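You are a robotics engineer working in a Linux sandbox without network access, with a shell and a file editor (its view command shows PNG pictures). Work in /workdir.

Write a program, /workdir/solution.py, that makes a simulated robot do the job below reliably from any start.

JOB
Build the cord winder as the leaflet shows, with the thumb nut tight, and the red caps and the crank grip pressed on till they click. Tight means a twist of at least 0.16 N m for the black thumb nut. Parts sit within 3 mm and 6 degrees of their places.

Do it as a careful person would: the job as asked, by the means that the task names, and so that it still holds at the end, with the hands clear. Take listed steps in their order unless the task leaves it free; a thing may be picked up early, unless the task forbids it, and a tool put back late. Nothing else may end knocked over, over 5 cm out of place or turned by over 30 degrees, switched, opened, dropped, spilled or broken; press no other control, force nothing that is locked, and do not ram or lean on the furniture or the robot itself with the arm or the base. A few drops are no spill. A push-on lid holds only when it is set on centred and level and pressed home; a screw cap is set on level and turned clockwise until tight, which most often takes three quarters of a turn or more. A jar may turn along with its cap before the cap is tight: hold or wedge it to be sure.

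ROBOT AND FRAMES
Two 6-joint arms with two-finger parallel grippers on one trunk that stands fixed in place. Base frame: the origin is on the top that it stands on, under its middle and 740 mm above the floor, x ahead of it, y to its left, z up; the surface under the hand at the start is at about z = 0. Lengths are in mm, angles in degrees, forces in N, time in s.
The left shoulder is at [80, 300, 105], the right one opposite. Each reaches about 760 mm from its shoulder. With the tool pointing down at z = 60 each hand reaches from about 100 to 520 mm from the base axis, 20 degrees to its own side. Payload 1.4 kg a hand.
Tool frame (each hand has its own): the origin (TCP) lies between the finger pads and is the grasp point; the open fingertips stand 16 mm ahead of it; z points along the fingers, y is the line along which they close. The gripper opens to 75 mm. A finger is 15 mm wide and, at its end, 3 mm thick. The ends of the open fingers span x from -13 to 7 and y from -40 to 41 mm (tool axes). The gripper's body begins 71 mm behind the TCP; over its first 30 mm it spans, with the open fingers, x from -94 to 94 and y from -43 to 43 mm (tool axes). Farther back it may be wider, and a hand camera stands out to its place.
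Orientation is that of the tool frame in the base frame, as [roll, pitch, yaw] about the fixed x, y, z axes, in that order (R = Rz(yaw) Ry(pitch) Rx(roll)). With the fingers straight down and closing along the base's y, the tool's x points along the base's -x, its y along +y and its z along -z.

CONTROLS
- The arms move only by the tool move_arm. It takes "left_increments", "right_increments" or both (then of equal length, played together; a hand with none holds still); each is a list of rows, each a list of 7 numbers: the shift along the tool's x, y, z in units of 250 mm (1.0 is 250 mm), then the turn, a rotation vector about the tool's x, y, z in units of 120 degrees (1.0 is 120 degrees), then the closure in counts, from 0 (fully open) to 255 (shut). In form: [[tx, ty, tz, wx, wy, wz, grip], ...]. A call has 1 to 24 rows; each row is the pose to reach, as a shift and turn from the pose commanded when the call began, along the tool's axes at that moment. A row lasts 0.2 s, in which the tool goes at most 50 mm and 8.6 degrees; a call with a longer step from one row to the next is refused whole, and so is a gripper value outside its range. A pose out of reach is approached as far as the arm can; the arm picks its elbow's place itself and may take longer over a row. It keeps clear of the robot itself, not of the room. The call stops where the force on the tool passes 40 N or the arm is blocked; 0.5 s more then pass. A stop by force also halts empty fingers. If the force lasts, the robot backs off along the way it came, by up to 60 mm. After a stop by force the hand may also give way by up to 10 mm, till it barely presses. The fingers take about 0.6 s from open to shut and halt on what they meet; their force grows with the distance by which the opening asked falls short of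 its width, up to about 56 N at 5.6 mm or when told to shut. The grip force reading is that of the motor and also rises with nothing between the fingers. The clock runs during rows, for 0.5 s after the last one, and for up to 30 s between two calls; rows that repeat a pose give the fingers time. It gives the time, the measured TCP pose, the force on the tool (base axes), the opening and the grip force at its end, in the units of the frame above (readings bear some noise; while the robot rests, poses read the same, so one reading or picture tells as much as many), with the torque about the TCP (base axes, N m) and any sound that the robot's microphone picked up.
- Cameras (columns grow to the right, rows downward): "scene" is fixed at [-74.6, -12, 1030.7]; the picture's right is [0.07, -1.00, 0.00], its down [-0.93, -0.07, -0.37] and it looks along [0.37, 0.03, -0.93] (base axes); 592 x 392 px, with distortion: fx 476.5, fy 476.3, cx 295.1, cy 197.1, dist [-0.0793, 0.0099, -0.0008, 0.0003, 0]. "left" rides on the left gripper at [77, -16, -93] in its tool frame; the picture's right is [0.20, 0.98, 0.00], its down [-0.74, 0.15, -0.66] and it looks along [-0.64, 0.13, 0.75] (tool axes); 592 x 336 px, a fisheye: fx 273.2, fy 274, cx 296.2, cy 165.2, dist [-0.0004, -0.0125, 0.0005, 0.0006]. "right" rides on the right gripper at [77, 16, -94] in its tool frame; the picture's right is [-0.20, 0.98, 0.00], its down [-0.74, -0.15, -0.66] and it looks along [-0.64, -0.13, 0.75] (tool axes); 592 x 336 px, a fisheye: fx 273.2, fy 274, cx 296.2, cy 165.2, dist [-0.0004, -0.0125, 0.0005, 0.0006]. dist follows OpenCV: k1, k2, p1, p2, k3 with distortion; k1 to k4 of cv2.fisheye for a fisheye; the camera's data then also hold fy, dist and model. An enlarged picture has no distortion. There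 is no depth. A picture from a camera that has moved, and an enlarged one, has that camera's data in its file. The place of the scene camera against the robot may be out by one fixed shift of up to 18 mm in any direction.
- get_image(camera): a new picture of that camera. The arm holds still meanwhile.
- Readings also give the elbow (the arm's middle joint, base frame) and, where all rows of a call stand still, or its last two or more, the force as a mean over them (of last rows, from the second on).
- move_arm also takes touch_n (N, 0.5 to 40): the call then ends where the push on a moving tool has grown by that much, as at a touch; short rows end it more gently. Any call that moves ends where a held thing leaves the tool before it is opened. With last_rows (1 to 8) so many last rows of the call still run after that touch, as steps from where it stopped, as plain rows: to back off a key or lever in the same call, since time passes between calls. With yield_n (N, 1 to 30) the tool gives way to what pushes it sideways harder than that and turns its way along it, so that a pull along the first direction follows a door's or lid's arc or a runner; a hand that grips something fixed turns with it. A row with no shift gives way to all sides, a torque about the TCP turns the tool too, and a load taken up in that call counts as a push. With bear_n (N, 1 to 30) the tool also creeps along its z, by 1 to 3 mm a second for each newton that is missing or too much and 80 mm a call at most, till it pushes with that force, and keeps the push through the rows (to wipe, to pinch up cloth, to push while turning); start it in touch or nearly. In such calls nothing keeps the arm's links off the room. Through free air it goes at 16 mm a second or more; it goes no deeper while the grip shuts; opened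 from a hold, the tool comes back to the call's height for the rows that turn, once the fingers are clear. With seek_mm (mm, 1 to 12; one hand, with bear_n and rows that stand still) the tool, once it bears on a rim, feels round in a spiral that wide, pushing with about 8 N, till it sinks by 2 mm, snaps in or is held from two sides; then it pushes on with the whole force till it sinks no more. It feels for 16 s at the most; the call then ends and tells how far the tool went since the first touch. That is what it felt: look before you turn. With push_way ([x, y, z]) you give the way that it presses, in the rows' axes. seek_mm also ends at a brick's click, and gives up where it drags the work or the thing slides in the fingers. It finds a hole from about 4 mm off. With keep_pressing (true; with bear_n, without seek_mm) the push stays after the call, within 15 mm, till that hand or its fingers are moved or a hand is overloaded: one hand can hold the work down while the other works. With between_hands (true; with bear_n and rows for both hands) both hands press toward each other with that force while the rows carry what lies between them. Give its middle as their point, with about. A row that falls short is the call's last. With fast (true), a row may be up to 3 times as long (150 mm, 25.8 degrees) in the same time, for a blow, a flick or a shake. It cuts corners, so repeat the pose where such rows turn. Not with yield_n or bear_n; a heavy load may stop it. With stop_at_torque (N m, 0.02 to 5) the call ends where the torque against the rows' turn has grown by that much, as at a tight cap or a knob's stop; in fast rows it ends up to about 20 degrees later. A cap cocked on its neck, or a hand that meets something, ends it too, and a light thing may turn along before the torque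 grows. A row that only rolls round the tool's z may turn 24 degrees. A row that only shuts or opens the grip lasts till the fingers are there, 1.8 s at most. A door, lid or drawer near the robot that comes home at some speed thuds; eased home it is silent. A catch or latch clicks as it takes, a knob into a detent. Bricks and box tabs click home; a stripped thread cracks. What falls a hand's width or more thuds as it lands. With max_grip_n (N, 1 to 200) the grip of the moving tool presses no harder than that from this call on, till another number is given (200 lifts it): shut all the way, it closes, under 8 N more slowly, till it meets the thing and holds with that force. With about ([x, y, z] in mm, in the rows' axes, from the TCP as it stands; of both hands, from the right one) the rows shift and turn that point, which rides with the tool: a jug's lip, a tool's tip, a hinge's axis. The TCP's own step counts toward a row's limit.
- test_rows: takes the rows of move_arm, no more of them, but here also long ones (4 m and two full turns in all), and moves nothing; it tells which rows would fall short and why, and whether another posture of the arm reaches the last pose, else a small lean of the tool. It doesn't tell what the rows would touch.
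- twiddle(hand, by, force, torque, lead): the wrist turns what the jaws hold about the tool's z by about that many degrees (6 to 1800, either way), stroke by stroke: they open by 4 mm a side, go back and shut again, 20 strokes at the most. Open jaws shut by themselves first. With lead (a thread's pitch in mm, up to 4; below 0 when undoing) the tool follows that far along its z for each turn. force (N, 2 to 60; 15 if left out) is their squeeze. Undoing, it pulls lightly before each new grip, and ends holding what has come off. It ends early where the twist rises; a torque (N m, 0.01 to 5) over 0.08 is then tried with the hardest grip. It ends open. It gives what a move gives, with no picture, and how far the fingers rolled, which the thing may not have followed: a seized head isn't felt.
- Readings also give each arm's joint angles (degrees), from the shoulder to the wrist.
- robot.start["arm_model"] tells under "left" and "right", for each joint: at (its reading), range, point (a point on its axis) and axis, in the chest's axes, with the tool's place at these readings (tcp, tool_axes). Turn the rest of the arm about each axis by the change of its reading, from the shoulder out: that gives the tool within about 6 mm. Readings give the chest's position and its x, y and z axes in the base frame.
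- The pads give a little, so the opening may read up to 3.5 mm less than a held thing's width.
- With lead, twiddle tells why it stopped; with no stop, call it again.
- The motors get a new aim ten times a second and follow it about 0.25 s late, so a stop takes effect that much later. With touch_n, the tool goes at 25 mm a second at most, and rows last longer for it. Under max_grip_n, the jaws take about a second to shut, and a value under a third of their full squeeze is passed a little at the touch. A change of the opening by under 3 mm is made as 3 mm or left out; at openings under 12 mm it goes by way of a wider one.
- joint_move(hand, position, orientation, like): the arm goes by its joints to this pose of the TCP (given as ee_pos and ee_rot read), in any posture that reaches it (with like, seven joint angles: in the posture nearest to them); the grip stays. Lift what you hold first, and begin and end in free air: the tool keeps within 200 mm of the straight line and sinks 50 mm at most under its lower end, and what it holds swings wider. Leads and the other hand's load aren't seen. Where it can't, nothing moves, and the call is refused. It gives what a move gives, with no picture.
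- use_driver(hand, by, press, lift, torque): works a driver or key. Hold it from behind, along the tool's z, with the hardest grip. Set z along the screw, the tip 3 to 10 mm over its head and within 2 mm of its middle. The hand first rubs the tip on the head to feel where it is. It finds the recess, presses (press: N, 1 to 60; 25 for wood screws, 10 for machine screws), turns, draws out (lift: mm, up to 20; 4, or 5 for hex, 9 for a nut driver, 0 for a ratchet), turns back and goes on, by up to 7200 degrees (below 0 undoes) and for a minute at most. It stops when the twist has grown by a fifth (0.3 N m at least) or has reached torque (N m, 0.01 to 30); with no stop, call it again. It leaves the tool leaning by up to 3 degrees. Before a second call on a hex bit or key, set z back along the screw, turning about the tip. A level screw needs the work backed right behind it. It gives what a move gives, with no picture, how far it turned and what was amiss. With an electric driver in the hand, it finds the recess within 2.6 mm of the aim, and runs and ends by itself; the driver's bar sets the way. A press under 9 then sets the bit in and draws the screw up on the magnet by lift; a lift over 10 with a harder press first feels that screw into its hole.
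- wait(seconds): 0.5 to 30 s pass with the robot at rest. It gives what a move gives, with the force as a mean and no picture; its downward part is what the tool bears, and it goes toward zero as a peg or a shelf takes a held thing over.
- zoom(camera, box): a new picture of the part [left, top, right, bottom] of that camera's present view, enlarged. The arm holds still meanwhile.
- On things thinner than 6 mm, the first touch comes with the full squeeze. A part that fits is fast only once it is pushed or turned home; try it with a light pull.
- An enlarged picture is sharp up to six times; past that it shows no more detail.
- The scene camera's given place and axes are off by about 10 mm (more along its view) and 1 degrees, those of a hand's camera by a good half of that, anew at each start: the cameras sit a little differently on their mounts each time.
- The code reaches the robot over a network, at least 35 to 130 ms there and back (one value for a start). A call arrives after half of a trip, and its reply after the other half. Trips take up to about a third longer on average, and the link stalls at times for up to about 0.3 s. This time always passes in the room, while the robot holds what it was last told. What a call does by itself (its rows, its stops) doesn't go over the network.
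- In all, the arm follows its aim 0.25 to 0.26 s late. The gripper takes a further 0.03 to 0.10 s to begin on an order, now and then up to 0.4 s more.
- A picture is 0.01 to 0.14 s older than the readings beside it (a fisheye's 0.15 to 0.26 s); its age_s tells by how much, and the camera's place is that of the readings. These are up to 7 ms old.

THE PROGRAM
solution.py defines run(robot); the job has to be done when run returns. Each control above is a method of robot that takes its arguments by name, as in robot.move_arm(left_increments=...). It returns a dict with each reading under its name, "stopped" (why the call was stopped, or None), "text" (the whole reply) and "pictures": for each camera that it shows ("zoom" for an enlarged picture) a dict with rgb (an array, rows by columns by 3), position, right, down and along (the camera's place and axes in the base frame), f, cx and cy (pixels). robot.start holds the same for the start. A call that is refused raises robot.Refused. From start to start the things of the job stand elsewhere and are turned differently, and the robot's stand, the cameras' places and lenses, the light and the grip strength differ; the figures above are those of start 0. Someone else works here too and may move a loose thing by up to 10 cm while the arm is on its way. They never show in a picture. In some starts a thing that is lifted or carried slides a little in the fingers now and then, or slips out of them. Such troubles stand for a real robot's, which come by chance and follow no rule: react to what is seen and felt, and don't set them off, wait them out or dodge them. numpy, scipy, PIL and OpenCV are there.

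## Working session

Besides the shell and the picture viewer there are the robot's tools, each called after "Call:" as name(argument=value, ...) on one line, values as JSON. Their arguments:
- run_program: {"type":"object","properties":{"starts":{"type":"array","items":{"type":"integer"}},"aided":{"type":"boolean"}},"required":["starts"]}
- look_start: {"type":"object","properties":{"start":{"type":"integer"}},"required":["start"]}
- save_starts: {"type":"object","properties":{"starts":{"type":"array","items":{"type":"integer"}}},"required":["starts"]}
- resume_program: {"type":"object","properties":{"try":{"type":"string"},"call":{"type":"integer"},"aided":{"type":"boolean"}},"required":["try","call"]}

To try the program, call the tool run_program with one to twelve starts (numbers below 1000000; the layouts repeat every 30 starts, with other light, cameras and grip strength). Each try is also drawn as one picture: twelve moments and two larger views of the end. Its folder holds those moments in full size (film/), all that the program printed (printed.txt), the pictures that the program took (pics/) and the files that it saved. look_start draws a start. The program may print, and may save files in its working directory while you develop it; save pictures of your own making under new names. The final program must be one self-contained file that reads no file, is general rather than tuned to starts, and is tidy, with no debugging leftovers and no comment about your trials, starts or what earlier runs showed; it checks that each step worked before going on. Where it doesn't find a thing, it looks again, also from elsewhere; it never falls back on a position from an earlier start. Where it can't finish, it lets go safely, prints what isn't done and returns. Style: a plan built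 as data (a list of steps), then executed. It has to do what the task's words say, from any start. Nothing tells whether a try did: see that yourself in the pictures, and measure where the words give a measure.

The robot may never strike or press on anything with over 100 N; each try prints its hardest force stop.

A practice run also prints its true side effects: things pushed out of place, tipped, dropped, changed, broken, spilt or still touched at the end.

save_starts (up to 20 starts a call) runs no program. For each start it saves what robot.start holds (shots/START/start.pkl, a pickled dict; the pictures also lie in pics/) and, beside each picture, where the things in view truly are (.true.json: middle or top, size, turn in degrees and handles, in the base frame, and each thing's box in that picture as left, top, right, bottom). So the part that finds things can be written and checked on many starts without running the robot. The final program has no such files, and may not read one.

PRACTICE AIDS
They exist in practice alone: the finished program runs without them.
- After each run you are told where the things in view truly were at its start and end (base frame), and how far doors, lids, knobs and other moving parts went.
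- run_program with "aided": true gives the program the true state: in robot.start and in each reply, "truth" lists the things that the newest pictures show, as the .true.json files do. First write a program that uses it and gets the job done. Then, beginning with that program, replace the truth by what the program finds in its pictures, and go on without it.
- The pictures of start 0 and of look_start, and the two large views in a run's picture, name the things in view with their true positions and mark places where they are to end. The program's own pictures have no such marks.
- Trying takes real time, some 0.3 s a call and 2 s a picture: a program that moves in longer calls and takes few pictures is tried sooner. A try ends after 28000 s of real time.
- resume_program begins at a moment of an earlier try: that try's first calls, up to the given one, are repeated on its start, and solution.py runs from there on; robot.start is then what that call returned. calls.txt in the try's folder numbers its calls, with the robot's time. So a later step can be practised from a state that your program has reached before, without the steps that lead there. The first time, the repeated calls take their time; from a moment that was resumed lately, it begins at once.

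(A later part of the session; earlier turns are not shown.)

View /workdir/tmp/a.png

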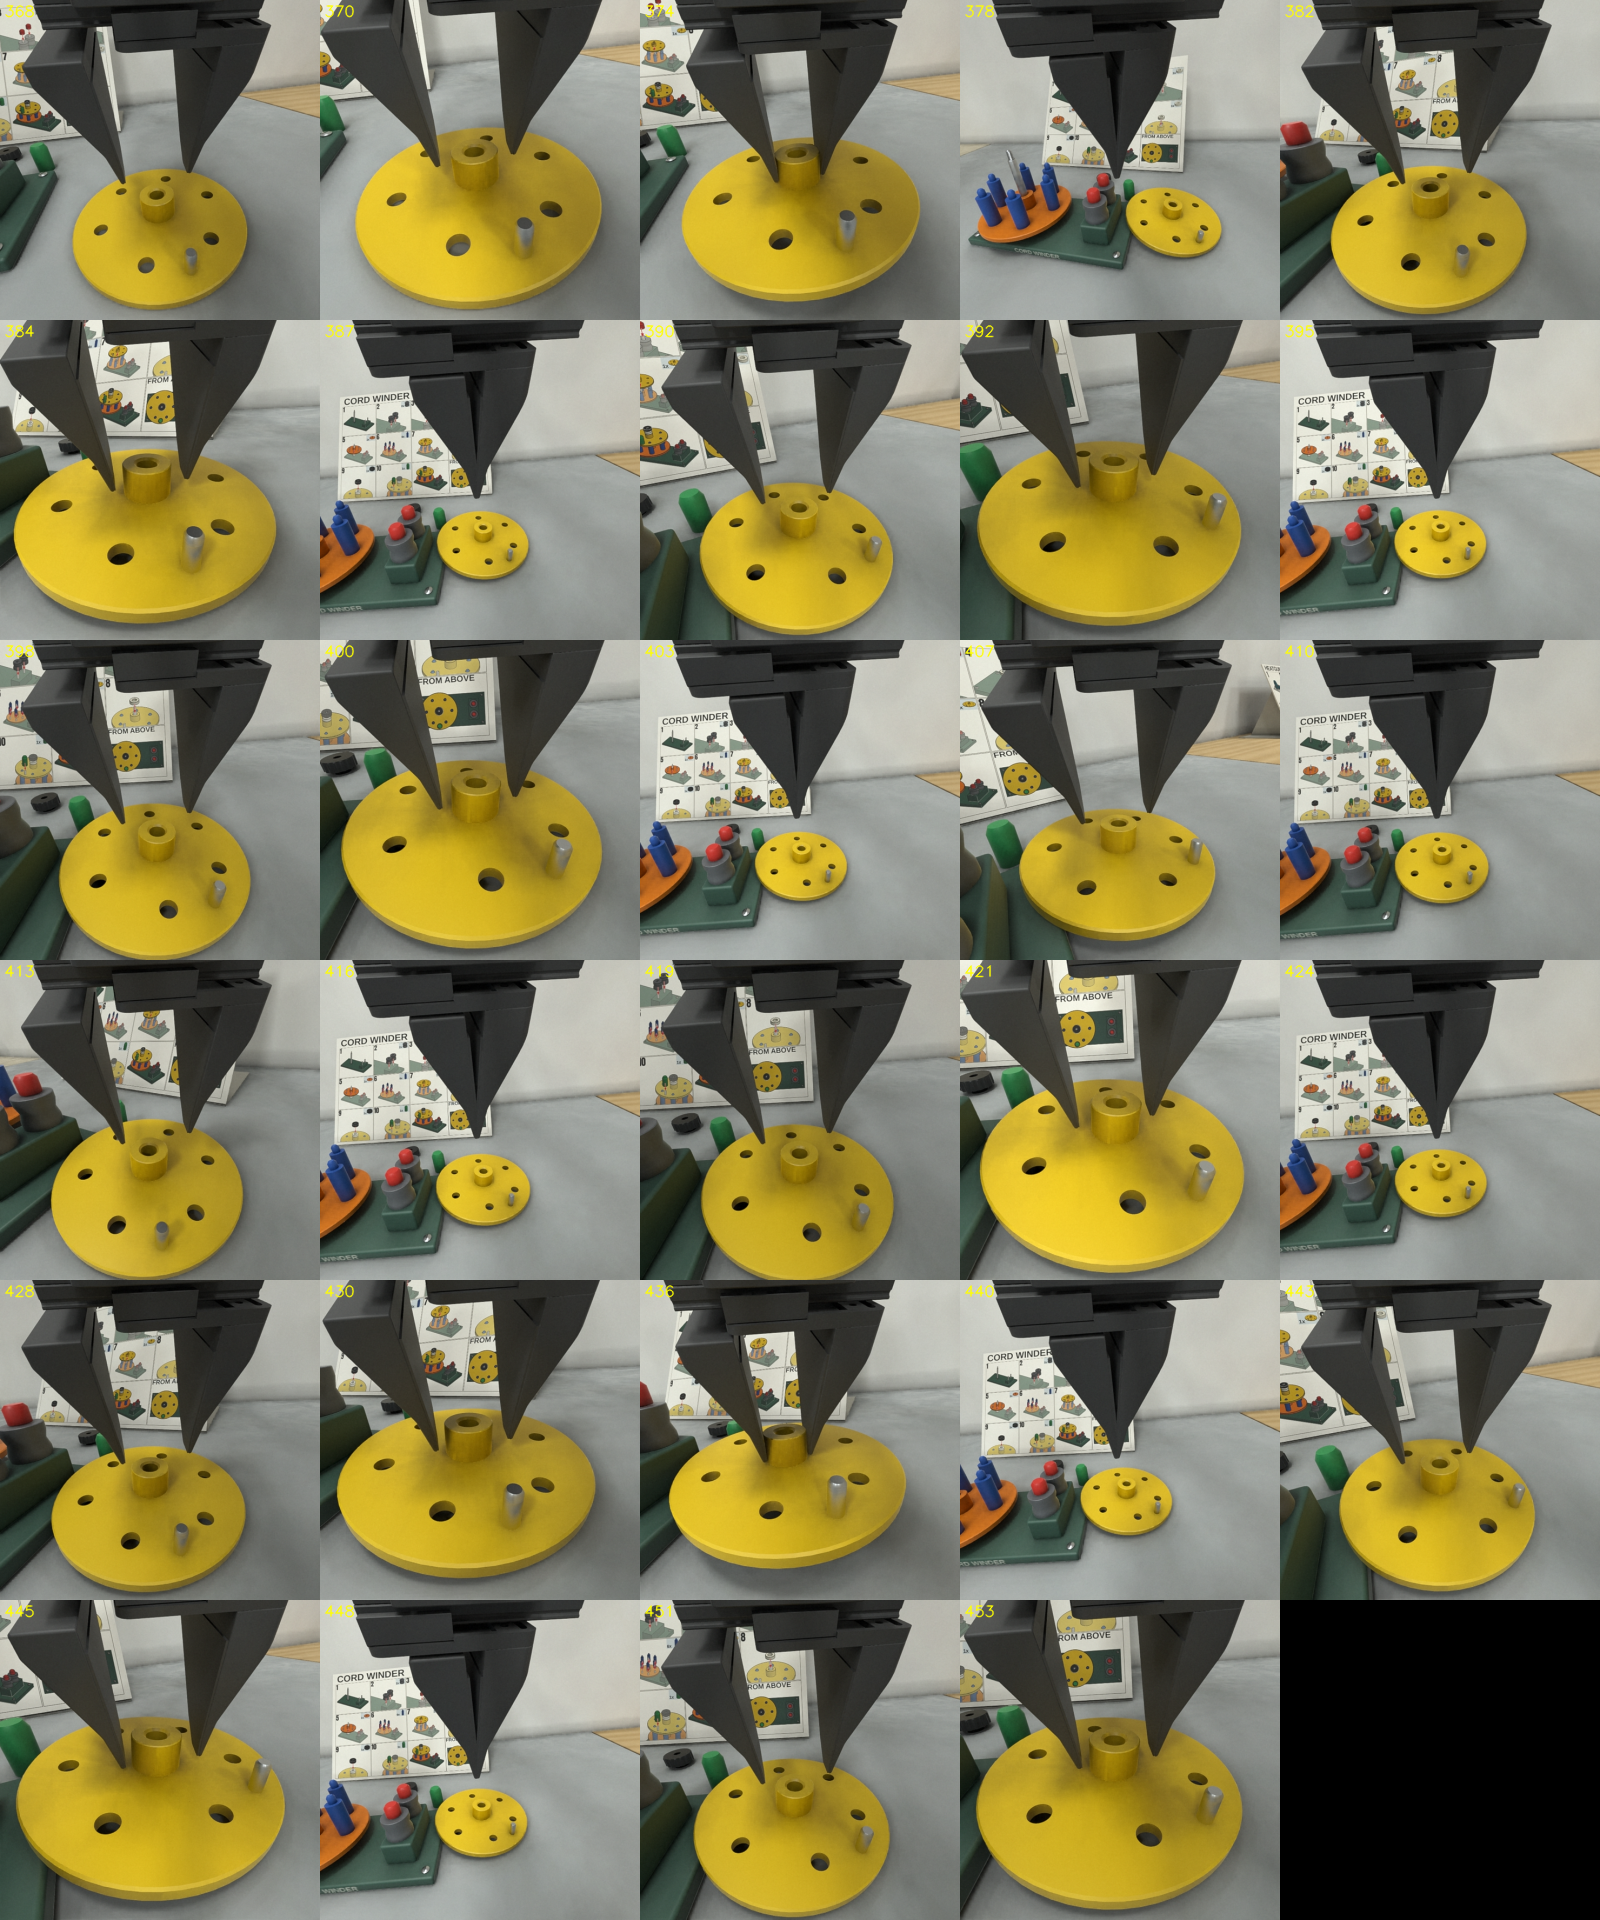

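```bash
cd /workdir && sed -n 400,900p src/h_work.py
```

```text
    def rest_on(self, gate):
        """A part that rests on a gate is at its height; what the looks missed lies along the line of sight."""
        arm, error = self.arm, self.height - gate
        move = along_sight(arm.tool @ arm.mount, self.foot, np.clip(error, -1, 0.3) - error)
        dbg('RESTS', move[:3, 3])
        arm.load.pose = inverse(arm.tool) @ move @ arm.tool @ arm.load.pose

    def pass_gate(self, gate, within, sure=5.5):
        """Takes the part so many mm past a height where it may catch; tries again, a little aside, if it does."""
        for aside in ((0, 0), (0, 0), (0, 0), (1.5, 0), (-1.5, 0), (0, 1.5), (0, -1.5), (3, 0), (-3, 0)):
            self.arm.line(self.tool_for(gate + GAP), pace=6, free=gate == self.step.top)
            self.centre(gate, within * np.array(aside), within)
            if self.plunge(gate, sure):
                return
            self.rest_on(gate)
        raise Trouble(f"the {self.step.kind.name} doesn't go onto its post")

    def lower(self, height):
        """Takes the part down to the height, with a light push if it lags."""
        for beyond in (1, 6, 12):
            self.arm.line(self.tool_for(height - beyond), pace=4, free=False)
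            dbg('lowered to seat%+.1f: %+.1f' % (height - beyond - self.step.seat, self.height - self.step.seat), (self.foot - self.step.pose(self.table, 0)[:3, 3])[:2], 'F', self.arm.reply[self.arm.name + '_force'], 'w', self.arm.opening)
            if self.height < height + SEATED:
                return True
        return False

    def thread_on(self):
        """Takes the part through its gates and as far down as it goes."""
        for gate, within in self.step.gates:
            self.pass_gate(gate, within)
        if not self.lower(lowest_hold(self.step)):
            self.look()
            if self.height > self.step.top - 3:
                raise Trouble(f"the {self.step.kind.name} sits on the end of its post")

    def press(self):
        """Pushes the part straight down, harder and harder, till it clicks."""
        start = self.foot
        for force in range(8, 33, 4):
            if self.clicked:
                return
            self.arm.push(self.foot, np.r_[0.4 * (start - self.foot)[:2], -force])
            dbg('pressed', force, '%+.1f' % (self.height - self.step.seat), (self.foot - start)[:2], 'F', self.arm.reply[self.arm.name + '_force'], 'lean %.1f' % lean(self.arm.tool @ self.arm.load.pose))

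    def let_go(self):
        """Opens the hand and lifts it; gives the part, which should now be on its seat."""
        arm, step, table = self.arm, self.step, self.table
        held, above = arm.tool @ arm.load.pose, self.tool_for(step.top + ABOVE)
        if step.carrier:
            dragged = wrap(heading(held[:2, 3] - SHAFT) - heading(step.pose(table, 0)[:2, 3] - SHAFT))
            table.turn_reel(dragged if abs(dragged) > 2.5 else 0)
        yaw = wrap(heading(held[:2, 0]), 60 if step.kind is ORANGE else 360)
        part = Part(step.kind, shift(*step.pose(table, step.seat)[:3, 3]) @ spin(2, yaw))
        arm.load = None
        table.parts.append(part)
        arm.set_opening(step.kind.width + RELEASE_PLAY)
        arm.line(shift(z=above[2, 3] - arm.tool[2, 3]) @ arm.tool)
        return part


def put_on(arms, table, step, attempt, pressed=False):
    """Puts a part on its post and makes sure that it sits on its seat."""
    fitting = Fitting(arms, table, step, attempt)
    try:
        fitting.thread_on()
        if pressed:
            fitting.press()
    except Trouble:
        if fitting.arm.grips(step.kind):
            raise
    fitting.arm.relax()
    part = fitting.let_go()
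    above = sight_on_post(fitting.arm, table, step, part) - step.seat
    if above > SEATED:
        raise Trouble(f"the {step.kind.name} hangs {above:.0f} mm above its seat")
    if pressed and not fitting.clicked:
        raise Trouble(f"the {step.kind.name} hasn't clicked")
    part.pose = shift(z=-above) @ part.pose
    part.steps.append(step)


def clear_and_put_on(arms, table, step, attempt):
    """First moves the small parts that would be hard to get at beside the reel."""
    for part in [part for part in table.parts if not part.fitted and not part.kind.marks]:
        if from_shaft(part) < REEL_SPACE:
            set_aside(arms, table, [part], attempt)
    put_on(arms, table, step, attempt)


def click_on(arms, table, step, attempt):
    put_on(arms, table, step, attempt, pressed=True)


def check_again(arm, table, step, part):
    """Looks at a fitted part from other sides; its step is undone if it is off its seat."""
    above = sight_on_post(arm, table, step, part) - step.seat
    if above > SEATED:
        part.steps.clear()
        raise Trouble(f"the {part.kind.name} has come {above:.0f} mm off its seat")
    part.pose = shift(z=-above) @ part.pose


# ------------------------------------------------------------------ standing the pegs on their studs

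# The opening that takes in a peg which is cocked on its stud, and how much higher than usual it is closed.
COCKED_OPENING, COCKED_RISE = 62.0, 19.0


def straighten(arm, table, peg):
    """Closes the fingers loosely round a peg's top, from two sides. If it is cocked on its stud, it slides down."""
    step, cloud = peg.steps[0], table.cloud([peg])

    def hold(bearing):
        tools = [grasp_pose(peg.pose[:3, 3] + COCKED_RISE * UP, PEG, bearing, tilt) for tilt in TILTS[1:5]]
        rated = [(ease(arm, [tool, shift(z=35) @ tool], COCKED_OPENING, cloud), tool) for tool in tools]
        return max(rated, key=lambda pair: pair[0])

    rating, middle = best_bearing(arm.bearing_to(peg.middle), lambda way: min(hold(way - 45)[0], hold(way + 45)[0]))
    dbg('STRAIGHTEN', step.name, 'rating %.1f' % rating, 'swing %.0f' % (middle - arm.bearing_to(peg.middle)))
    if rating < -20:
        raise Trouble(f"the {arm.name} hand can't get round the {PEG.name}")
    for bearing in (middle - 45, middle + 45):
        travel(arm, table, shift(z=35) @ hold(bearing)[1])
        arm.set_opening(COCKED_OPENING)
        sight_fixture(arm, table, step, arm.view(WIDE_BOX), 3)
        arm.settle(hold(bearing)[1], 1.5, 3)
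        arm.set_opening(PEG.width + 3)
        arm.set_opening(PEG.width + PICK_PLAY)
        arm.line(shift(z=35) @ arm.tool)


def stands(view, table, peg):
    height = height_on_post(view, table, peg.steps[0], peg)
    return height is not None and height < peg.steps[0].seat + SEATED


def check_pegs(arm, table, swing):
    """Makes sure that the fitted pegs stand; the step of one that can't be made to is undone."""
    pegs = table.fitted(PEG)
    travel(arm, table, lookout(arm, (*SHAFT, 60), swing, 25, 200))
    view = arm.view(WIDE_BOX)
    sight_fixture(arm, table, pegs[-1].steps[0], view, 3)
    for peg in [peg for peg in pegs if not stands(view, table, peg)]:
        try:
            straighten(arm, table, peg)
            check_again(arm, table, peg.steps[0], peg)
        except Trouble:
            dbg('PEG OFF', _tb.format_exc()[-90:])
            peg.steps.clear()
    if table.fitted(PEG) != pegs:
        raise Trouble(f"a {PEG.name} doesn't stand on its stud")


def set_peg(arms, table, step, attempt):
    """Lets a peg slide down its stud by itself, as a peg that rubs there can jolt the others off theirs."""
    fitting = Fitting(arms, table, step, attempt)
    try:
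        fitting.pass_gate(*step.gates[0], sure=7.0)
    except Trouble:
        if fitting.arm.grips(PEG):
            raise
    fitting.let_go().steps.append(step)
    check_pegs(fitting.arm, table, 0)


def pegs_upright(arms, table, step, attempt):
    """Looks at the pegs from two more sides, as one that is cocked toward the camera seems to stand."""
    orange = table.fitted(ORANGE)[0]
    arm = nearest_arm(arms, table, orange)
    for swing in (30, -30):
        check_pegs(arm, table, swing)
    orange.steps.append(step)


# ------------------------------------------------------------------ turning the nut

PITCH = 1.25
NUT_OPENING = NUT.width + RELEASE_PLAY + 2
RUNNING_GRIP, RUNNING_TORQUE, TIGHT_TORQUE = 14.0, 0.15, 0.28


class Spanner:
    """Turns the nut about the shaft in strokes of one hand."""

    def __init__(self, arm, table, nut):
        self.arm, self.nut, self.own = arm, nut, arm.bearing_to(nut.middle)
        cloud = table.cloud([nut])

        def stroke_for(tilt):
            self.tilt = tilt
            ends = [next((swing for swing in np.arange(7, 80, 7.0)
                          if ease(arm, [self.tool_for(way * swing)], NUT_OPENING, cloud) < -8), 84) - 7
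                    for way in (1, -1)]
            return np.arange(ends[0], -ends[1] - 1, -7.0)

        self.stroke = stroke_for(max((20, 27, 15, 34), key=lambda tilt: len(stroke_for(tilt))))
        dbg('stroke', self.tilt, self.stroke[0], self.stroke[-1])

    def tool_for(self, swing):
        return grasp_pose(self.nut.pose[:3, 3], NUT, self.own + swing, self.tilt)

    @property
    def swing(self):
        return wrap(heading(-self.arm.tool[:2, 0]) - self.own)

    def turn(self, swings, squeeze, torque):
        """One stroke from a new grip; tells how far it went and whether the twist rose by the torque."""
        arm = self.arm
        back = np.linspace(self.swing, swings[0], int(abs(self.swing - swings[0]) / 7) + 2)[1:]
        arm.follow([arm.joints_for(self.tool_for(swing)) for swing in back], 45)
        arm.set_opening(0, max_grip_n=squeeze)
        try:
            if not arm.grips(NUT):
                raise Trouble("the hand doesn't get hold of the thumb nut")
            way = [arm.joints_for(shift(z=-2) @ self.tool_for(swing)) for swing in swings[1:]]
            stopped = not arm.follow(way, 45, free=False, stop_at_torque=torque)
            went = swings[0] - self.swing
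            dbg('turned by %.0f' % went, stopped, arm.reply[arm.name + '_torque'], arm.opening)
            arm.relax()
        finally:
            arm.set_opening(NUT_OPENING)
        return went, stopped

    def run_down(self, seat):
        """Turns the nut clockwise till a hard grip can't turn it on; tells whether it came to that."""
        for _ in range(int(3000 / np.ptp(self.stroke))):
            went, stopped = self.turn(self.stroke, RUNNING_GRIP, RUNNING_TORQUE)
            self.nut.pose[2, 3] = max(seat, self.nut.pose[2, 3] - PITCH * went / 360)
            while stopped:
                went, stopped = self.turn(np.arange(21, -22, -2.0), 200, TIGHT_TORQUE)
                if stopped and went < 9:
                    return True
        return False


def tighten(arms, table, step, attempt):
    """Screws the nut down and makes sure that it is tight on its seat."""
    nut = table.fitted(NUT)[0]
    arm = nearest_arm(arms, table, nut)
    spanner = Spanner(arm, table, nut)
    travel(arm, table, shift(z=30) @ spanner.tool_for(0))
    arm.set_opening(NUT_OPENING)
    start = sight_on_post(arm, table, step, nut)
    arm.line(shift(z=30) @ spanner.tool_for(0))
    arm.line(spanner.tool_for(0))
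    tight = spanner.run_down(step.seat)
    arm.line(shift(z=30) @ arm.tool)
    arm.line(shift(z=30) @ spanner.tool_for(0))
    height = sight_on_post(arm, table, step, nut)
    if not tight and height > max(start - 1, step.seat + 6):
        nut.steps.clear()
        raise Trouble("the thumb nut doesn't take the thread")
    if not tight or height > step.seat + SEATED:
        raise Trouble("the thumb nut isn't tight on its seat")
    nut.steps.append(step)


# ------------------------------------------------------------------ turning the crank to the front

CRANK_OPENING, CRANK_GRIP = GRIP.width + PICK_PLAY, 8.0
# The longest stroke, and how far the reel trails the soft arm in one (degrees).
CRANK_STROKE, CRANK_LAG = 68.0, 1.5


def crank_angle(table):
    return heading(table.fitted(YELLOW)[0].pose[:2, 0])


def crank_stroke(table, bearing):
    """Poses of a hand that holds the grip and turns the crank toward the front, as far as one stroke goes."""
    tool = grasp_pose(table.fitted(GRIP)[0].pose[:3, 3] + 3 * UP, GRIP, bearing, 20)
    turn = -np.sign(crank_angle(table)) * min(abs(crank_angle(table)) + CRANK_LAG, CRANK_STROKE)
    return [about_shaft(turn * share) @ tool for share in np.linspace(0, 1, 9)]


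def turn_crank(arm, table, step):
    """One stroke, between two looks. The hand bears down a little, so as not to pull at the grip."""
    grip, cloud = table.fitted(GRIP)[0], table.cloud(table.reel())
    liked = arm.bearing_to(grip.middle) + np.clip(crank_angle(table), -CRANK_STROKE, CRANK_STROKE) / 2
    _, bearing = best_bearing(liked, lambda bearing: ease(arm, crank_stroke(table, bearing)[::4], CRANK_OPENING, cloud))
    travel(arm, table, shift(z=35) @ crank_stroke(table, bearing)[0])
    arm.set_opening(CRANK_OPENING)
    check_again(arm, table, step, grip)
    stroke = crank_stroke(table, bearing)
    arm.line(shift(z=35) @ stroke[0])
    arm.settle(stroke[0], 1.5, 3)
    arm.set_opening(0, max_grip_n=CRANK_GRIP)
    start = arm.tool
    try:
        way = [arm.joints_for(shift(z=start[2, 3] - tool[2, 3] - 1.5) @ tool) for tool in stroke[1:]]
        arm.follow(way, 8, free=False)
        dbg('cranked', arm.opening, arm.tool[:3, 3] - stroke[-1][:3, 3], arm.tool[2, 3] - start[2, 3], 'F', arm.reply[arm.name + '_force'])
        arm.relax()
    finally:
        table.turn_reel(heading((arm.tool @ inverse(start))[:2, 0]))
        arm.set_opening(CRANK_OPENING)
    arm.line(shift(z=35) @ arm.tool)
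    check_again(arm, table, step, grip)


def crank_to_front(arms, table, step, attempt):
    """Turns the reel by its grip till it stands as in the leaflet's view from above."""
    grip = table.fitted(GRIP)[0]
    arm = nearest_arm(arms, table, grip)
    for strokes in range(6):
        dbg('CRANK at %.1f' % crank_angle(table))
        if abs(crank_angle(table)) < 1.5 + 0.3 * strokes:
            grip.steps.append(step)
            return
        turn_crank(arm, table, step)
    raise Trouble("the crank doesn't come to the front")


# ------------------------------------------------------------------ the plan

PIN_GATES = [(PIN_TOP, 0.7)]
SHAFT_GATES = [(SHAFT_TOP, 1.5), (126.7, 1.3)]
PEG_GATES = [(100.4, 3.0)]
THREAD_GATES = [(SHAFT_TOP, 0.7)]
CRANK_GATES = [(CRANK_TOP, 0.7)]
PLAN = [
    *[Step(f"grey roller {n}", put_on, ROLLER, None, at, PIN_GATES, 46.4) for n, at in enumerate(PINS, 1)],
    *[Step(f"red cap {n}", click_on, CAP, None, at, PIN_GATES, 76.9) for n, at in enumerate(PINS, 1)],
    Step("lower white ring", put_on, RING, None, SHAFT, SHAFT_GATES, 20.4),
    Step("orange disc", clear_and_put_on, ORANGE, None, SHAFT, SHAFT_GATES, 30.4),
    *[Step(f"blue peg {n}", set_peg, PEG, ORANGE, at, [(STUD_TOP, 0.8)], 8.0)
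      for n, at in enumerate(sorted(STUDS, key=lambda at: at[1] - at[0]), 1)],
    Step("all pegs upright", pegs_upright, ORANGE, None, SHAFT, SHAFT_GATES, 30.4),
    Step("yellow disc", put_on, YELLOW, None, SHAFT, SHAFT_GATES + PEG_GATES, 88.4),
    Step("upper white ring", put_on, RING, None, SHAFT, SHAFT_GATES, 116.4),
    Step("thumb nut on the shaft", put_on, NUT, None, SHAFT, THREAD_GATES, 134.3),
    Step("thumb nut tight", tighten, NUT, None, SHAFT, THREAD_GATES, 126.7),
    Step("green crank grip", click_on, GRIP, YELLOW, CRANK, CRANK_GATES, 8.5),
    Step("crank to the front", crank_to_front, GRIP, YELLOW, CRANK, CRANK_GATES, 8.5),
]
ATTEMPTS = 10


def undone(table):
    return [step for step in PLAN if not any(step in part.steps for part in table.parts)]


def empty_hands(arms, table):
    """Puts down what the hands still hold, and notes where they lost what they don't."""
    for arm in arms:
        if arm.load and arm.grips(arm.load.kind):
            arm.relax()
            put_down(arm, table)
        elif arm.load:
            dbg('LOST', arm.load.kind.name, arm.tool[:3, 3], arm.robot.get_image(camera="scene") and '')
            arm.load = None
            table.hints.append(arm.tool[:3, 3] * [1, 1, 0])


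def execute(arms, table, mishaps):
    """Does the plan's steps in their order; one that fails is tried again, up to a point."""
    attempts = dict.fromkeys(PLAN, 0)
    while undone(table) and max(attempts.values()) < ATTEMPTS:
        step = undone(table)[0]
        dbg(_save(arms, table, PLAN.index(step)))
        try:
            empty_hands(arms, table)
            find_missing(arms, table)
            step.action(arms, table, step, attempts[step])
        except mishaps as trouble:
            dbg('TROUBLE', trouble, '' if isinstance(trouble, Trouble) else _tb.format_exc())
            print(f"{step.name}: {trouble}")
            attempts[step] += 1


def stand_clear(arms, table, mishaps):
    for arm in arms:
        try:
            empty_hands([arm], table)
            park(arm, table)
        except mishaps as trouble:
            print(f"The {arm.name} hand can't stand clear: {trouble}")


def run(robot):
    arms, table = [Arm(robot, name) for name in SIDES], Table()
    mishaps = (Trouble, robot.Refused, ValueError)
    try:
        survey(arms, table)
    except mishaps as trouble:
        print(f"Nothing is built: {trouble}")
        return
    execute(arms, table, mishaps)
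    stand_clear(arms, table, mishaps)
    left = [step.name for step in undone(table)]
    print("Not done: " + ", ".join(left) if left else "The cord winder is built.")
```

```bash
cd /workdir && sed -n 60,400p src/c_vision.py; cat build.sh; ls; ls *.py
```

```text
        return np.all((pixels > border) & (pixels < self.size - 1 - border), axis=-1)

    def scale(self, points):
        """Pixels to a millimetre at these points; none behind the camera."""
        depth = self.local(points)[..., 2]
        return self.focal / np.maximum(depth, 20) * (depth > 20)

    def near(self, body, others, reach=10.0):
        """Those of the others that may lie before or behind the body, or within reach of that."""
        def box(corners, margin):
            pixels = self.project(corners)
            return pixels.min(0) - margin, pixels.max(0) + margin

        low, high = box(body.corners(), reach * self.scale(body.pose[:3, 3]))
        boxes = [box(other.corners(), 0) for other in others]
        return [other for other, (first, last) in zip(others, boxes) if np.all((first < high) & (last > low))]

    def clarity(self, body, others):
        """How well the view shows the body: its scale, lessened by what is hidden or out of the picture."""
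        points = body.cloud()
        points = points[::len(points) // 60 + 1]
        pixels = self.project(points)
        if not self.shows(pixels).any():
            return 0.0
        reach = self.cast(self.near(body, others + self.hand), pixels)[0]
        seen = self.shows(pixels, 4) & (reach > np.linalg.norm(points - self.camera[:3, 3], axis=1) - 3)
        return self.scale(points).mean() * seen.mean() ** 4

    def colour(self, name):
        """For each pixel, how much it looks like the named colour (0 to 1)."""
        if name not in self.maps:
            logs = np.log(self.image + 4) - self.grey
            red, blue, value = logs[..., 0] - logs[..., 1], logs[..., 2] - logs[..., 1], logs[..., 1]
            if name in ("white", "grey"):
                value = value - self.shade(value, np.hypot(red, blue))
            self.maps[name] = COLOURS[name](red, blue, value).astype(np.float32)
        return self.maps[name]

    def shade(self, value, tint):
        """The slowly changing brightness of the bare table."""
        bare = ((tint < 0.1) & (value > -0.45) & (value < 0.2))[::8, ::8].astype(np.float32)
        width = max(6.0, self.focal / 80)
        total = cv2.GaussianBlur(bare * value[::8, ::8].astype(np.float32), (0, 0), width)
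        return cv2.resize(total / (cv2.GaussianBlur(bare, (0, 0), width) + 0.02), tuple(self.size))

    def cover(self, bodies, grow=0):
        """A mask of the pixels that the bodies take up."""
        mask = np.zeros(self.image.shape[:2], np.uint8)
        for body in bodies:
            for solid in body.solids:
                points = carry(body.pose, solid.points)
                points = points[self.local(points)[:, 2] > 5]
                if len(points) > 2:
                    corners = np.clip(self.project(points), -20000, 20000).round().astype(np.int32)
                    cv2.fillConvexPoly(mask, cv2.convexHull(corners), 1)
        return cv2.dilate(mask, np.ones((2 * grow + 1, 2 * grow + 1), np.uint8))

    def cast(self, bodies, pixels):
        """For each pixel, the distance to the first solid behind it and that solid's number."""
        rays = self.rays(pixels)
        reach, owner, number = np.full(len(rays), np.inf), np.full(len(rays), -1), 0
        for body in bodies:
            origin, turned = carry(inverse(body.pose), self.camera[:3, 3]), rays @ body.pose[:3, :3]
            for solid in body.solids:
                run = solid.entry(origin, turned) - (2.5 if solid.colour == "hole" else 0)
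                owner[run < reach] = number
                reach = np.minimum(reach, run)
                number += 1
        return reach, owner


class Outline:
    """Places on the edges of the targets that a view should show, with their outward normals."""

    def __init__(self, view, targets, others, gap=4.0):
        solids = [(body, solid) for body in targets + others for solid in body.solids]
        own = sum(len(body.solids) for body in targets)
        rows = np.vstack([np.empty((0, 7))] + [self.trace(view, body, solid, number, gap)
                                               for number, (body, solid) in enumerate(solids[:own])
                                               if solid.colour])
        rows = rows[view.shows(view.project(rows[:, :3]), 4) & (view.local(rows[:, :3])[:, 2] > 10)]
        pixels, normals = view.project(rows[:, :3]), rows[:, 3:5]
        reach, owner = view.cast(targets + others, np.vstack([pixels - normals, pixels + 2 * normals]))
        colours = np.array([solid.colour or "" for _, solid in solids] + ["none"])
        inner, outer = colours[owner].reshape(2, -1)
        behind = reach[len(rows):] - np.linalg.norm(rows[:, :3] - view.camera[:3, 3], axis=1)
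        crease = (rows[:, 6] > 0) & (owner[len(rows):] == rows[:, 5])
        border = (behind > 2) | ((inner != outer) & (behind > -3) & (owner[len(rows):] < own))
        keep = (owner[:len(rows)] == rows[:, 5]) & (crease | ((rows[:, 6] == 0) & border))
        self.points, self.normals, self.pixels = rows[keep, :3], normals[keep], pixels[keep]
        self.solid, self.inner, self.outer = rows[keep, 5].astype(int), inner[keep], outer[keep]

    @staticmethod
    def trace(view, body, solid, number, gap):
        eye = carry(inverse(body.pose), view.camera[:3, 3])
        facing = (solid.faces[:, :3] @ eye + solid.faces[:, 3] > 0)[solid.edge_faces]
        crease = facing.all(1)
        chosen = np.flatnonzero((facing[:, 0] != facing[:, 1]) | (crease & solid.creased))
        first, second = solid.points[solid.edges[chosen].T]
        across = np.cross(unit(first - eye), unit(second - eye))
        lengths = view.focal * np.linalg.norm(across, axis=1)
        starts = np.r_[0, np.cumsum(lengths)]
        marks = np.arange(gap / 2, starts[-1], gap)
        edge = np.searchsorted(starts, marks) - 1
        along = (marks - starts[edge]) / lengths[edge]
        points = first[edge] + (second - first)[edge] * along[:, None]
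        outward = across[edge] * np.sign(np.sum(across[edge] * (points - solid.centre), axis=1))[:, None]
        normals = unit((outward @ body.pose[:3, :3].T @ view.camera[:3, :3])[:, :2])
        return np.c_[carry(body.pose, points), normals, np.full(len(marks), number), crease[chosen][edge]]

    def profiles(self, image, steps):
        """The image along each normal, averaged a little along the edge."""
        lines = self.pixels[:, None] + self.normals[:, None] * steps[:, None]
        tangents = (self.normals[:, ::-1] * [-1, 1])[:, None]
        return sum(sample(image, lines + tangents * side) for side in (-1.5, 0, 1.5)) / 3

    def offsets(self, view, window, by_colour):
        """How far out the picture's edge lies at each place, and whether one was found there."""
        pitch = max(0.5, window / 12)
        steps = np.arange(-round(window / pitch) - 2, round(window / pitch) + 3) * pitch
        if by_colour:
            strength = np.zeros((len(self.pixels), len(steps) - 4))
            for name in set(self.inner) & set(COLOURS):
                chosen = (self.inner == name) & (self.outer != name)
                level = self.profiles(view.colour(name), steps)[chosen]
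                strength[chosen] = level[:, :-4] - level[:, 4:]
            least = 0.2
        else:
            level = self.profiles(view.image, steps)
            strength = np.linalg.norm(level[:, 4:] - level[:, :-4], axis=2)
            least = 3.0 + 0.02 * level.mean(axis=(1, 2))
        steps = steps[2:-2]
        before, at, after = strength[:, :-2], strength[:, 1:-1], strength[:, 2:]
        merit = np.where((at >= before) & (at > after), at * np.exp(-(steps[1:-1] / window) ** 2), 0)
        best = np.arange(len(merit)), merit.argmax(1)
        bend = np.minimum(before[best] - 2 * at[best] + after[best], -1e-6)
        fine = np.clip(0.5 * (before[best] - after[best]) / bend, -0.5, 0.5)
        return steps[1:-1][best[1]] + fine * pitch, (merit[best] > 0) & (at[best] > least)

    def gradients(self, view):
        """Pixels along each normal for a millimetre's shift of its place."""
        local = view.local(self.points)
        away = -np.sum(self.normals * local[:, :2], axis=1) / local[:, 2]
        return (view.focal / local[:, 2:] * np.c_[self.normals, away]) @ view.camera[:3, :3].T


def narrowing(widest):
    """Windows for the rounds of a fit, from the widest down to a few pixels."""
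    return [widest * 0.64 ** k for k in range(8) if widest * 0.64 ** k > 4]


# How much larger or smaller than its model a solid may look at close range.
SLACK = 0.15


class Fit:
    """The rigid move that brings targets onto their edges in one or more views.

    shots: (view, targets, others) each; spread: how far the move about centre may go (mm for
    the shift, degrees for the turn); windows: pixels searched in each round, first by colour
    and then by contrast; axes: a pose along whose axes the spread is given; slack: how much
    larger or smaller than its model each solid may look (mm).
    """

    def __init__(self, shots, centre, spread, colour_windows=(), windows=(5, 4, 3, 2.5, 2, 2), axes=np.eye(4),
                 slack=0.01):
        self.centre, self.move = centre, np.eye(4)
        turned = np.kron(np.eye(2), axes[:3, :3])
        prior = turned @ np.diag(1 / np.r_[spread[:3], np.radians(spread[3:])] ** 2) @ turned.T
        rounds = [(window, True) for window in colour_windows] + [(window, False) for window in windows]
        for window, by_colour in rounds:
            slopes, offsets, found, noise = self.measure(shots, window, by_colour)
            step, pull = np.zeros((2, slopes.shape[1]))
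            stiffness = np.eye(len(step)) / slack ** 2
            stiffness[:6, :6], pull[:6] = prior, prior @ step_of(self.move, centre)
            for limit in window * np.array([1.2, 0.9, 0.7]):
                misfit = offsets - slopes @ step
                weights = found * np.clip(1 - (misfit / limit) ** 2, 0, 1) ** 2 / noise ** 2
                information = slopes.T @ (slopes * weights[:, None])
                step = np.linalg.solve(information + stiffness, slopes.T @ (weights * offsets) - pull)
            self.move = motion(step[:6], carry(self.move, centre)) @ self.move
        self.information, self.count = information[:6, :6], len(found)
        self.matched = found & (np.abs(offsets - slopes @ step) < 1.2 * noise)
        self.quality = self.matched.sum() / (self.count + 5.0)

    def measure(self, shots, window, by_colour):
        columns = []
        for view, targets, others in shots:
            outline = Outline(view, [body.moved(self.move) for body in targets], others)
            gradients = outline.gradients(view)
            scales = np.linalg.norm(gradients, axis=1)
            growth = np.eye(sum(len(body.solids) for body in targets))[outline.solid] * scales[:, None]
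            slopes = np.c_[gradients, np.cross(outline.points - carry(self.move, self.centre), gradients), growth]
            noise = np.hypot(0.3 * window, 0.06 * scales)
            columns.append((slopes, *outline.offsets(view, window, by_colour), noise))
        return [np.concatenate(column) for column in zip(*columns)]


def search(view, targets, others, centre, reach, level):
    """The shift, within reach, at which the targets best match the view in edges and colour.

    With level the shift is horizontal, else square to the line of sight.
    """
    outline = Outline(view, targets, others)
    if len(outline.pixels) < 12:
        return np.eye(4)
    scale = view.focal / view.local(centre)[2]
    coarse = max(1, round(np.ptp(outline.pixels, axis=0).max() / 60))
    half = int(reach * scale / coarse) + 1

    def shrunk(image):
        image = image[:view.size[1] // coarse * coarse, :view.size[0] // coarse * coarse]
        return cv2.resize(image, None, fx=1 / coarse, fy=1 / coarse, interpolation=cv2.INTER_AREA)

    hidden = shrunk(view.cover(view.hand, coarse).astype(np.float32)) > 0

    def total(image, pixels):
        image = cv2.copyMakeBorder(np.where(hidden, 0.3, image), *[half + 4] * 4, cv2.BORDER_CONSTANT, value=0.3)
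        cells = np.round((pixels + 0.5) / coarse - 0.5).astype(int) + 4
        return sum(image[y:y + 2 * half + 1, x:x + 2 * half + 1] for x, y in cells)

    logs = shrunk(np.log(view.image + 12))
    across, down = cv2.Sobel(logs, -1, 1, 0) / 8, cv2.Sobel(logs, -1, 0, 1) / 8
    slopes = [np.linalg.norm(math.cos(angle) * across + math.sin(angle) * down, axis=2)
              for angle in np.arange(6) * math.pi / 6]
    facing = np.round(np.arctan2(outline.normals[:, 1], outline.normals[:, 0]) * 6 / math.pi).astype(int) % 6
    score = np.zeros((2 * half + 1, 2 * half + 1))
    for k in range(6):
        edges = np.tanh(np.maximum(slopes[k] - 0.7 * slopes[k - 3], 0) / 0.06)
        score += total(edges + cv2.dilate(edges, np.ones((3, 3))), outline.pixels[facing == k])
    for name in set(outline.inner) & set(COLOURS):
        chosen = (outline.inner == name) & (outline.outer != name)
        colour, inward = shrunk(view.colour(name)), 2.5 * coarse * outline.normals[chosen]
        score += 1.5 * total(colour, outline.pixels[chosen] - inward)
        score += total(1 - colour, outline.pixels[chosen] + inward)
    row, column = np.unravel_index(score.argmax(), score.shape)
    ray = view.rays(view.project(centre) + coarse * np.array([column - half, row - half]))[0]
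    offset = centre - view.camera[:3, 3]
    run = offset[2] / min(ray[2], -0.05) if level else np.linalg.norm(offset)
    return shift(*(run * ray - offset))
#!/bin/bash
# [STOP=n] [FROM=runs/x/state_NN.pkl] build.sh [extra files...]: library + extras + harness
cd /workdir && cat src/*.py "$@" harness.py > solution.py
echo "_STOP = ${STOP:-99}" >> solution.py
if [ -n "$FROM" ]; then echo "_STATE = '$(base64 -w0 $FROM)'" >> solution.py; python3 -c "import pickle;print('resume at call',pickle.load(open('$FROM','rb'))['n'])"; else echo "_STATE = None" >> solution.py; fi
python3 -m py_compile solution.py
__pycache__
ba.py
bench.py
bench2.py
build.sh
chk.py
dev.py
dims.py
exp_run.py
explib.py
final.sh
fing1.py
fingdef.py
fp.py
harness.py
jl.py
kin.py
lg.sh
lint.py
mont.py
ms.py
old
pics
plot.py
runs
shots
show.py
solution.py
src
start0
t1.py
t10.py
t11.py
t12.py
t13.py
t14.py
t15.py
t16.py
t17.py
t18.py
t19.py
t2.py
t20.py
t21.py
t22.py
t23.py
t24.py
t25.py
t26.py
t27.py
t28.py
t29.py
t3.py
t30.py
t31.py
t4.py
t5.py
t6.py
t7.py
t8.py
t9.py
tmp
vis0.py
x1.py
x2.py
x3.py
x4.py
x5.py
x6.py
x7.py
x8.py
x9.py
y1.py
y2.py
y2a.py
ba.py
bench.py
bench2.py
chk.py
dev.py
dims.py
exp_run.py
explib.py
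fing1.py
fingdef.py
fp.py
harness.py
jl.py
kin.py
lint.py
mont.py
ms.py
plot.py
show.py
solution.py
t1.py
t10.py
t11.py
t12.py
t13.py
t14.py
t15.py
t16.py
t17.py
t18.py
t19.py
t2.py
t20.py
t21.py
t22.py
t23.py
t24.py
t25.py
t26.py
t27.py
t28.py
t29.py
t3.py
t30.py
t31.py
t4.py
t5.py
t6.py
t7.py
t8.py
t9.py
vis0.py
x1.py
x2.py
x3.py
x4.py
x5.py
x6.py
x7.py
x8.py
x9.py
y1.py
y2.py
y2a.py
```

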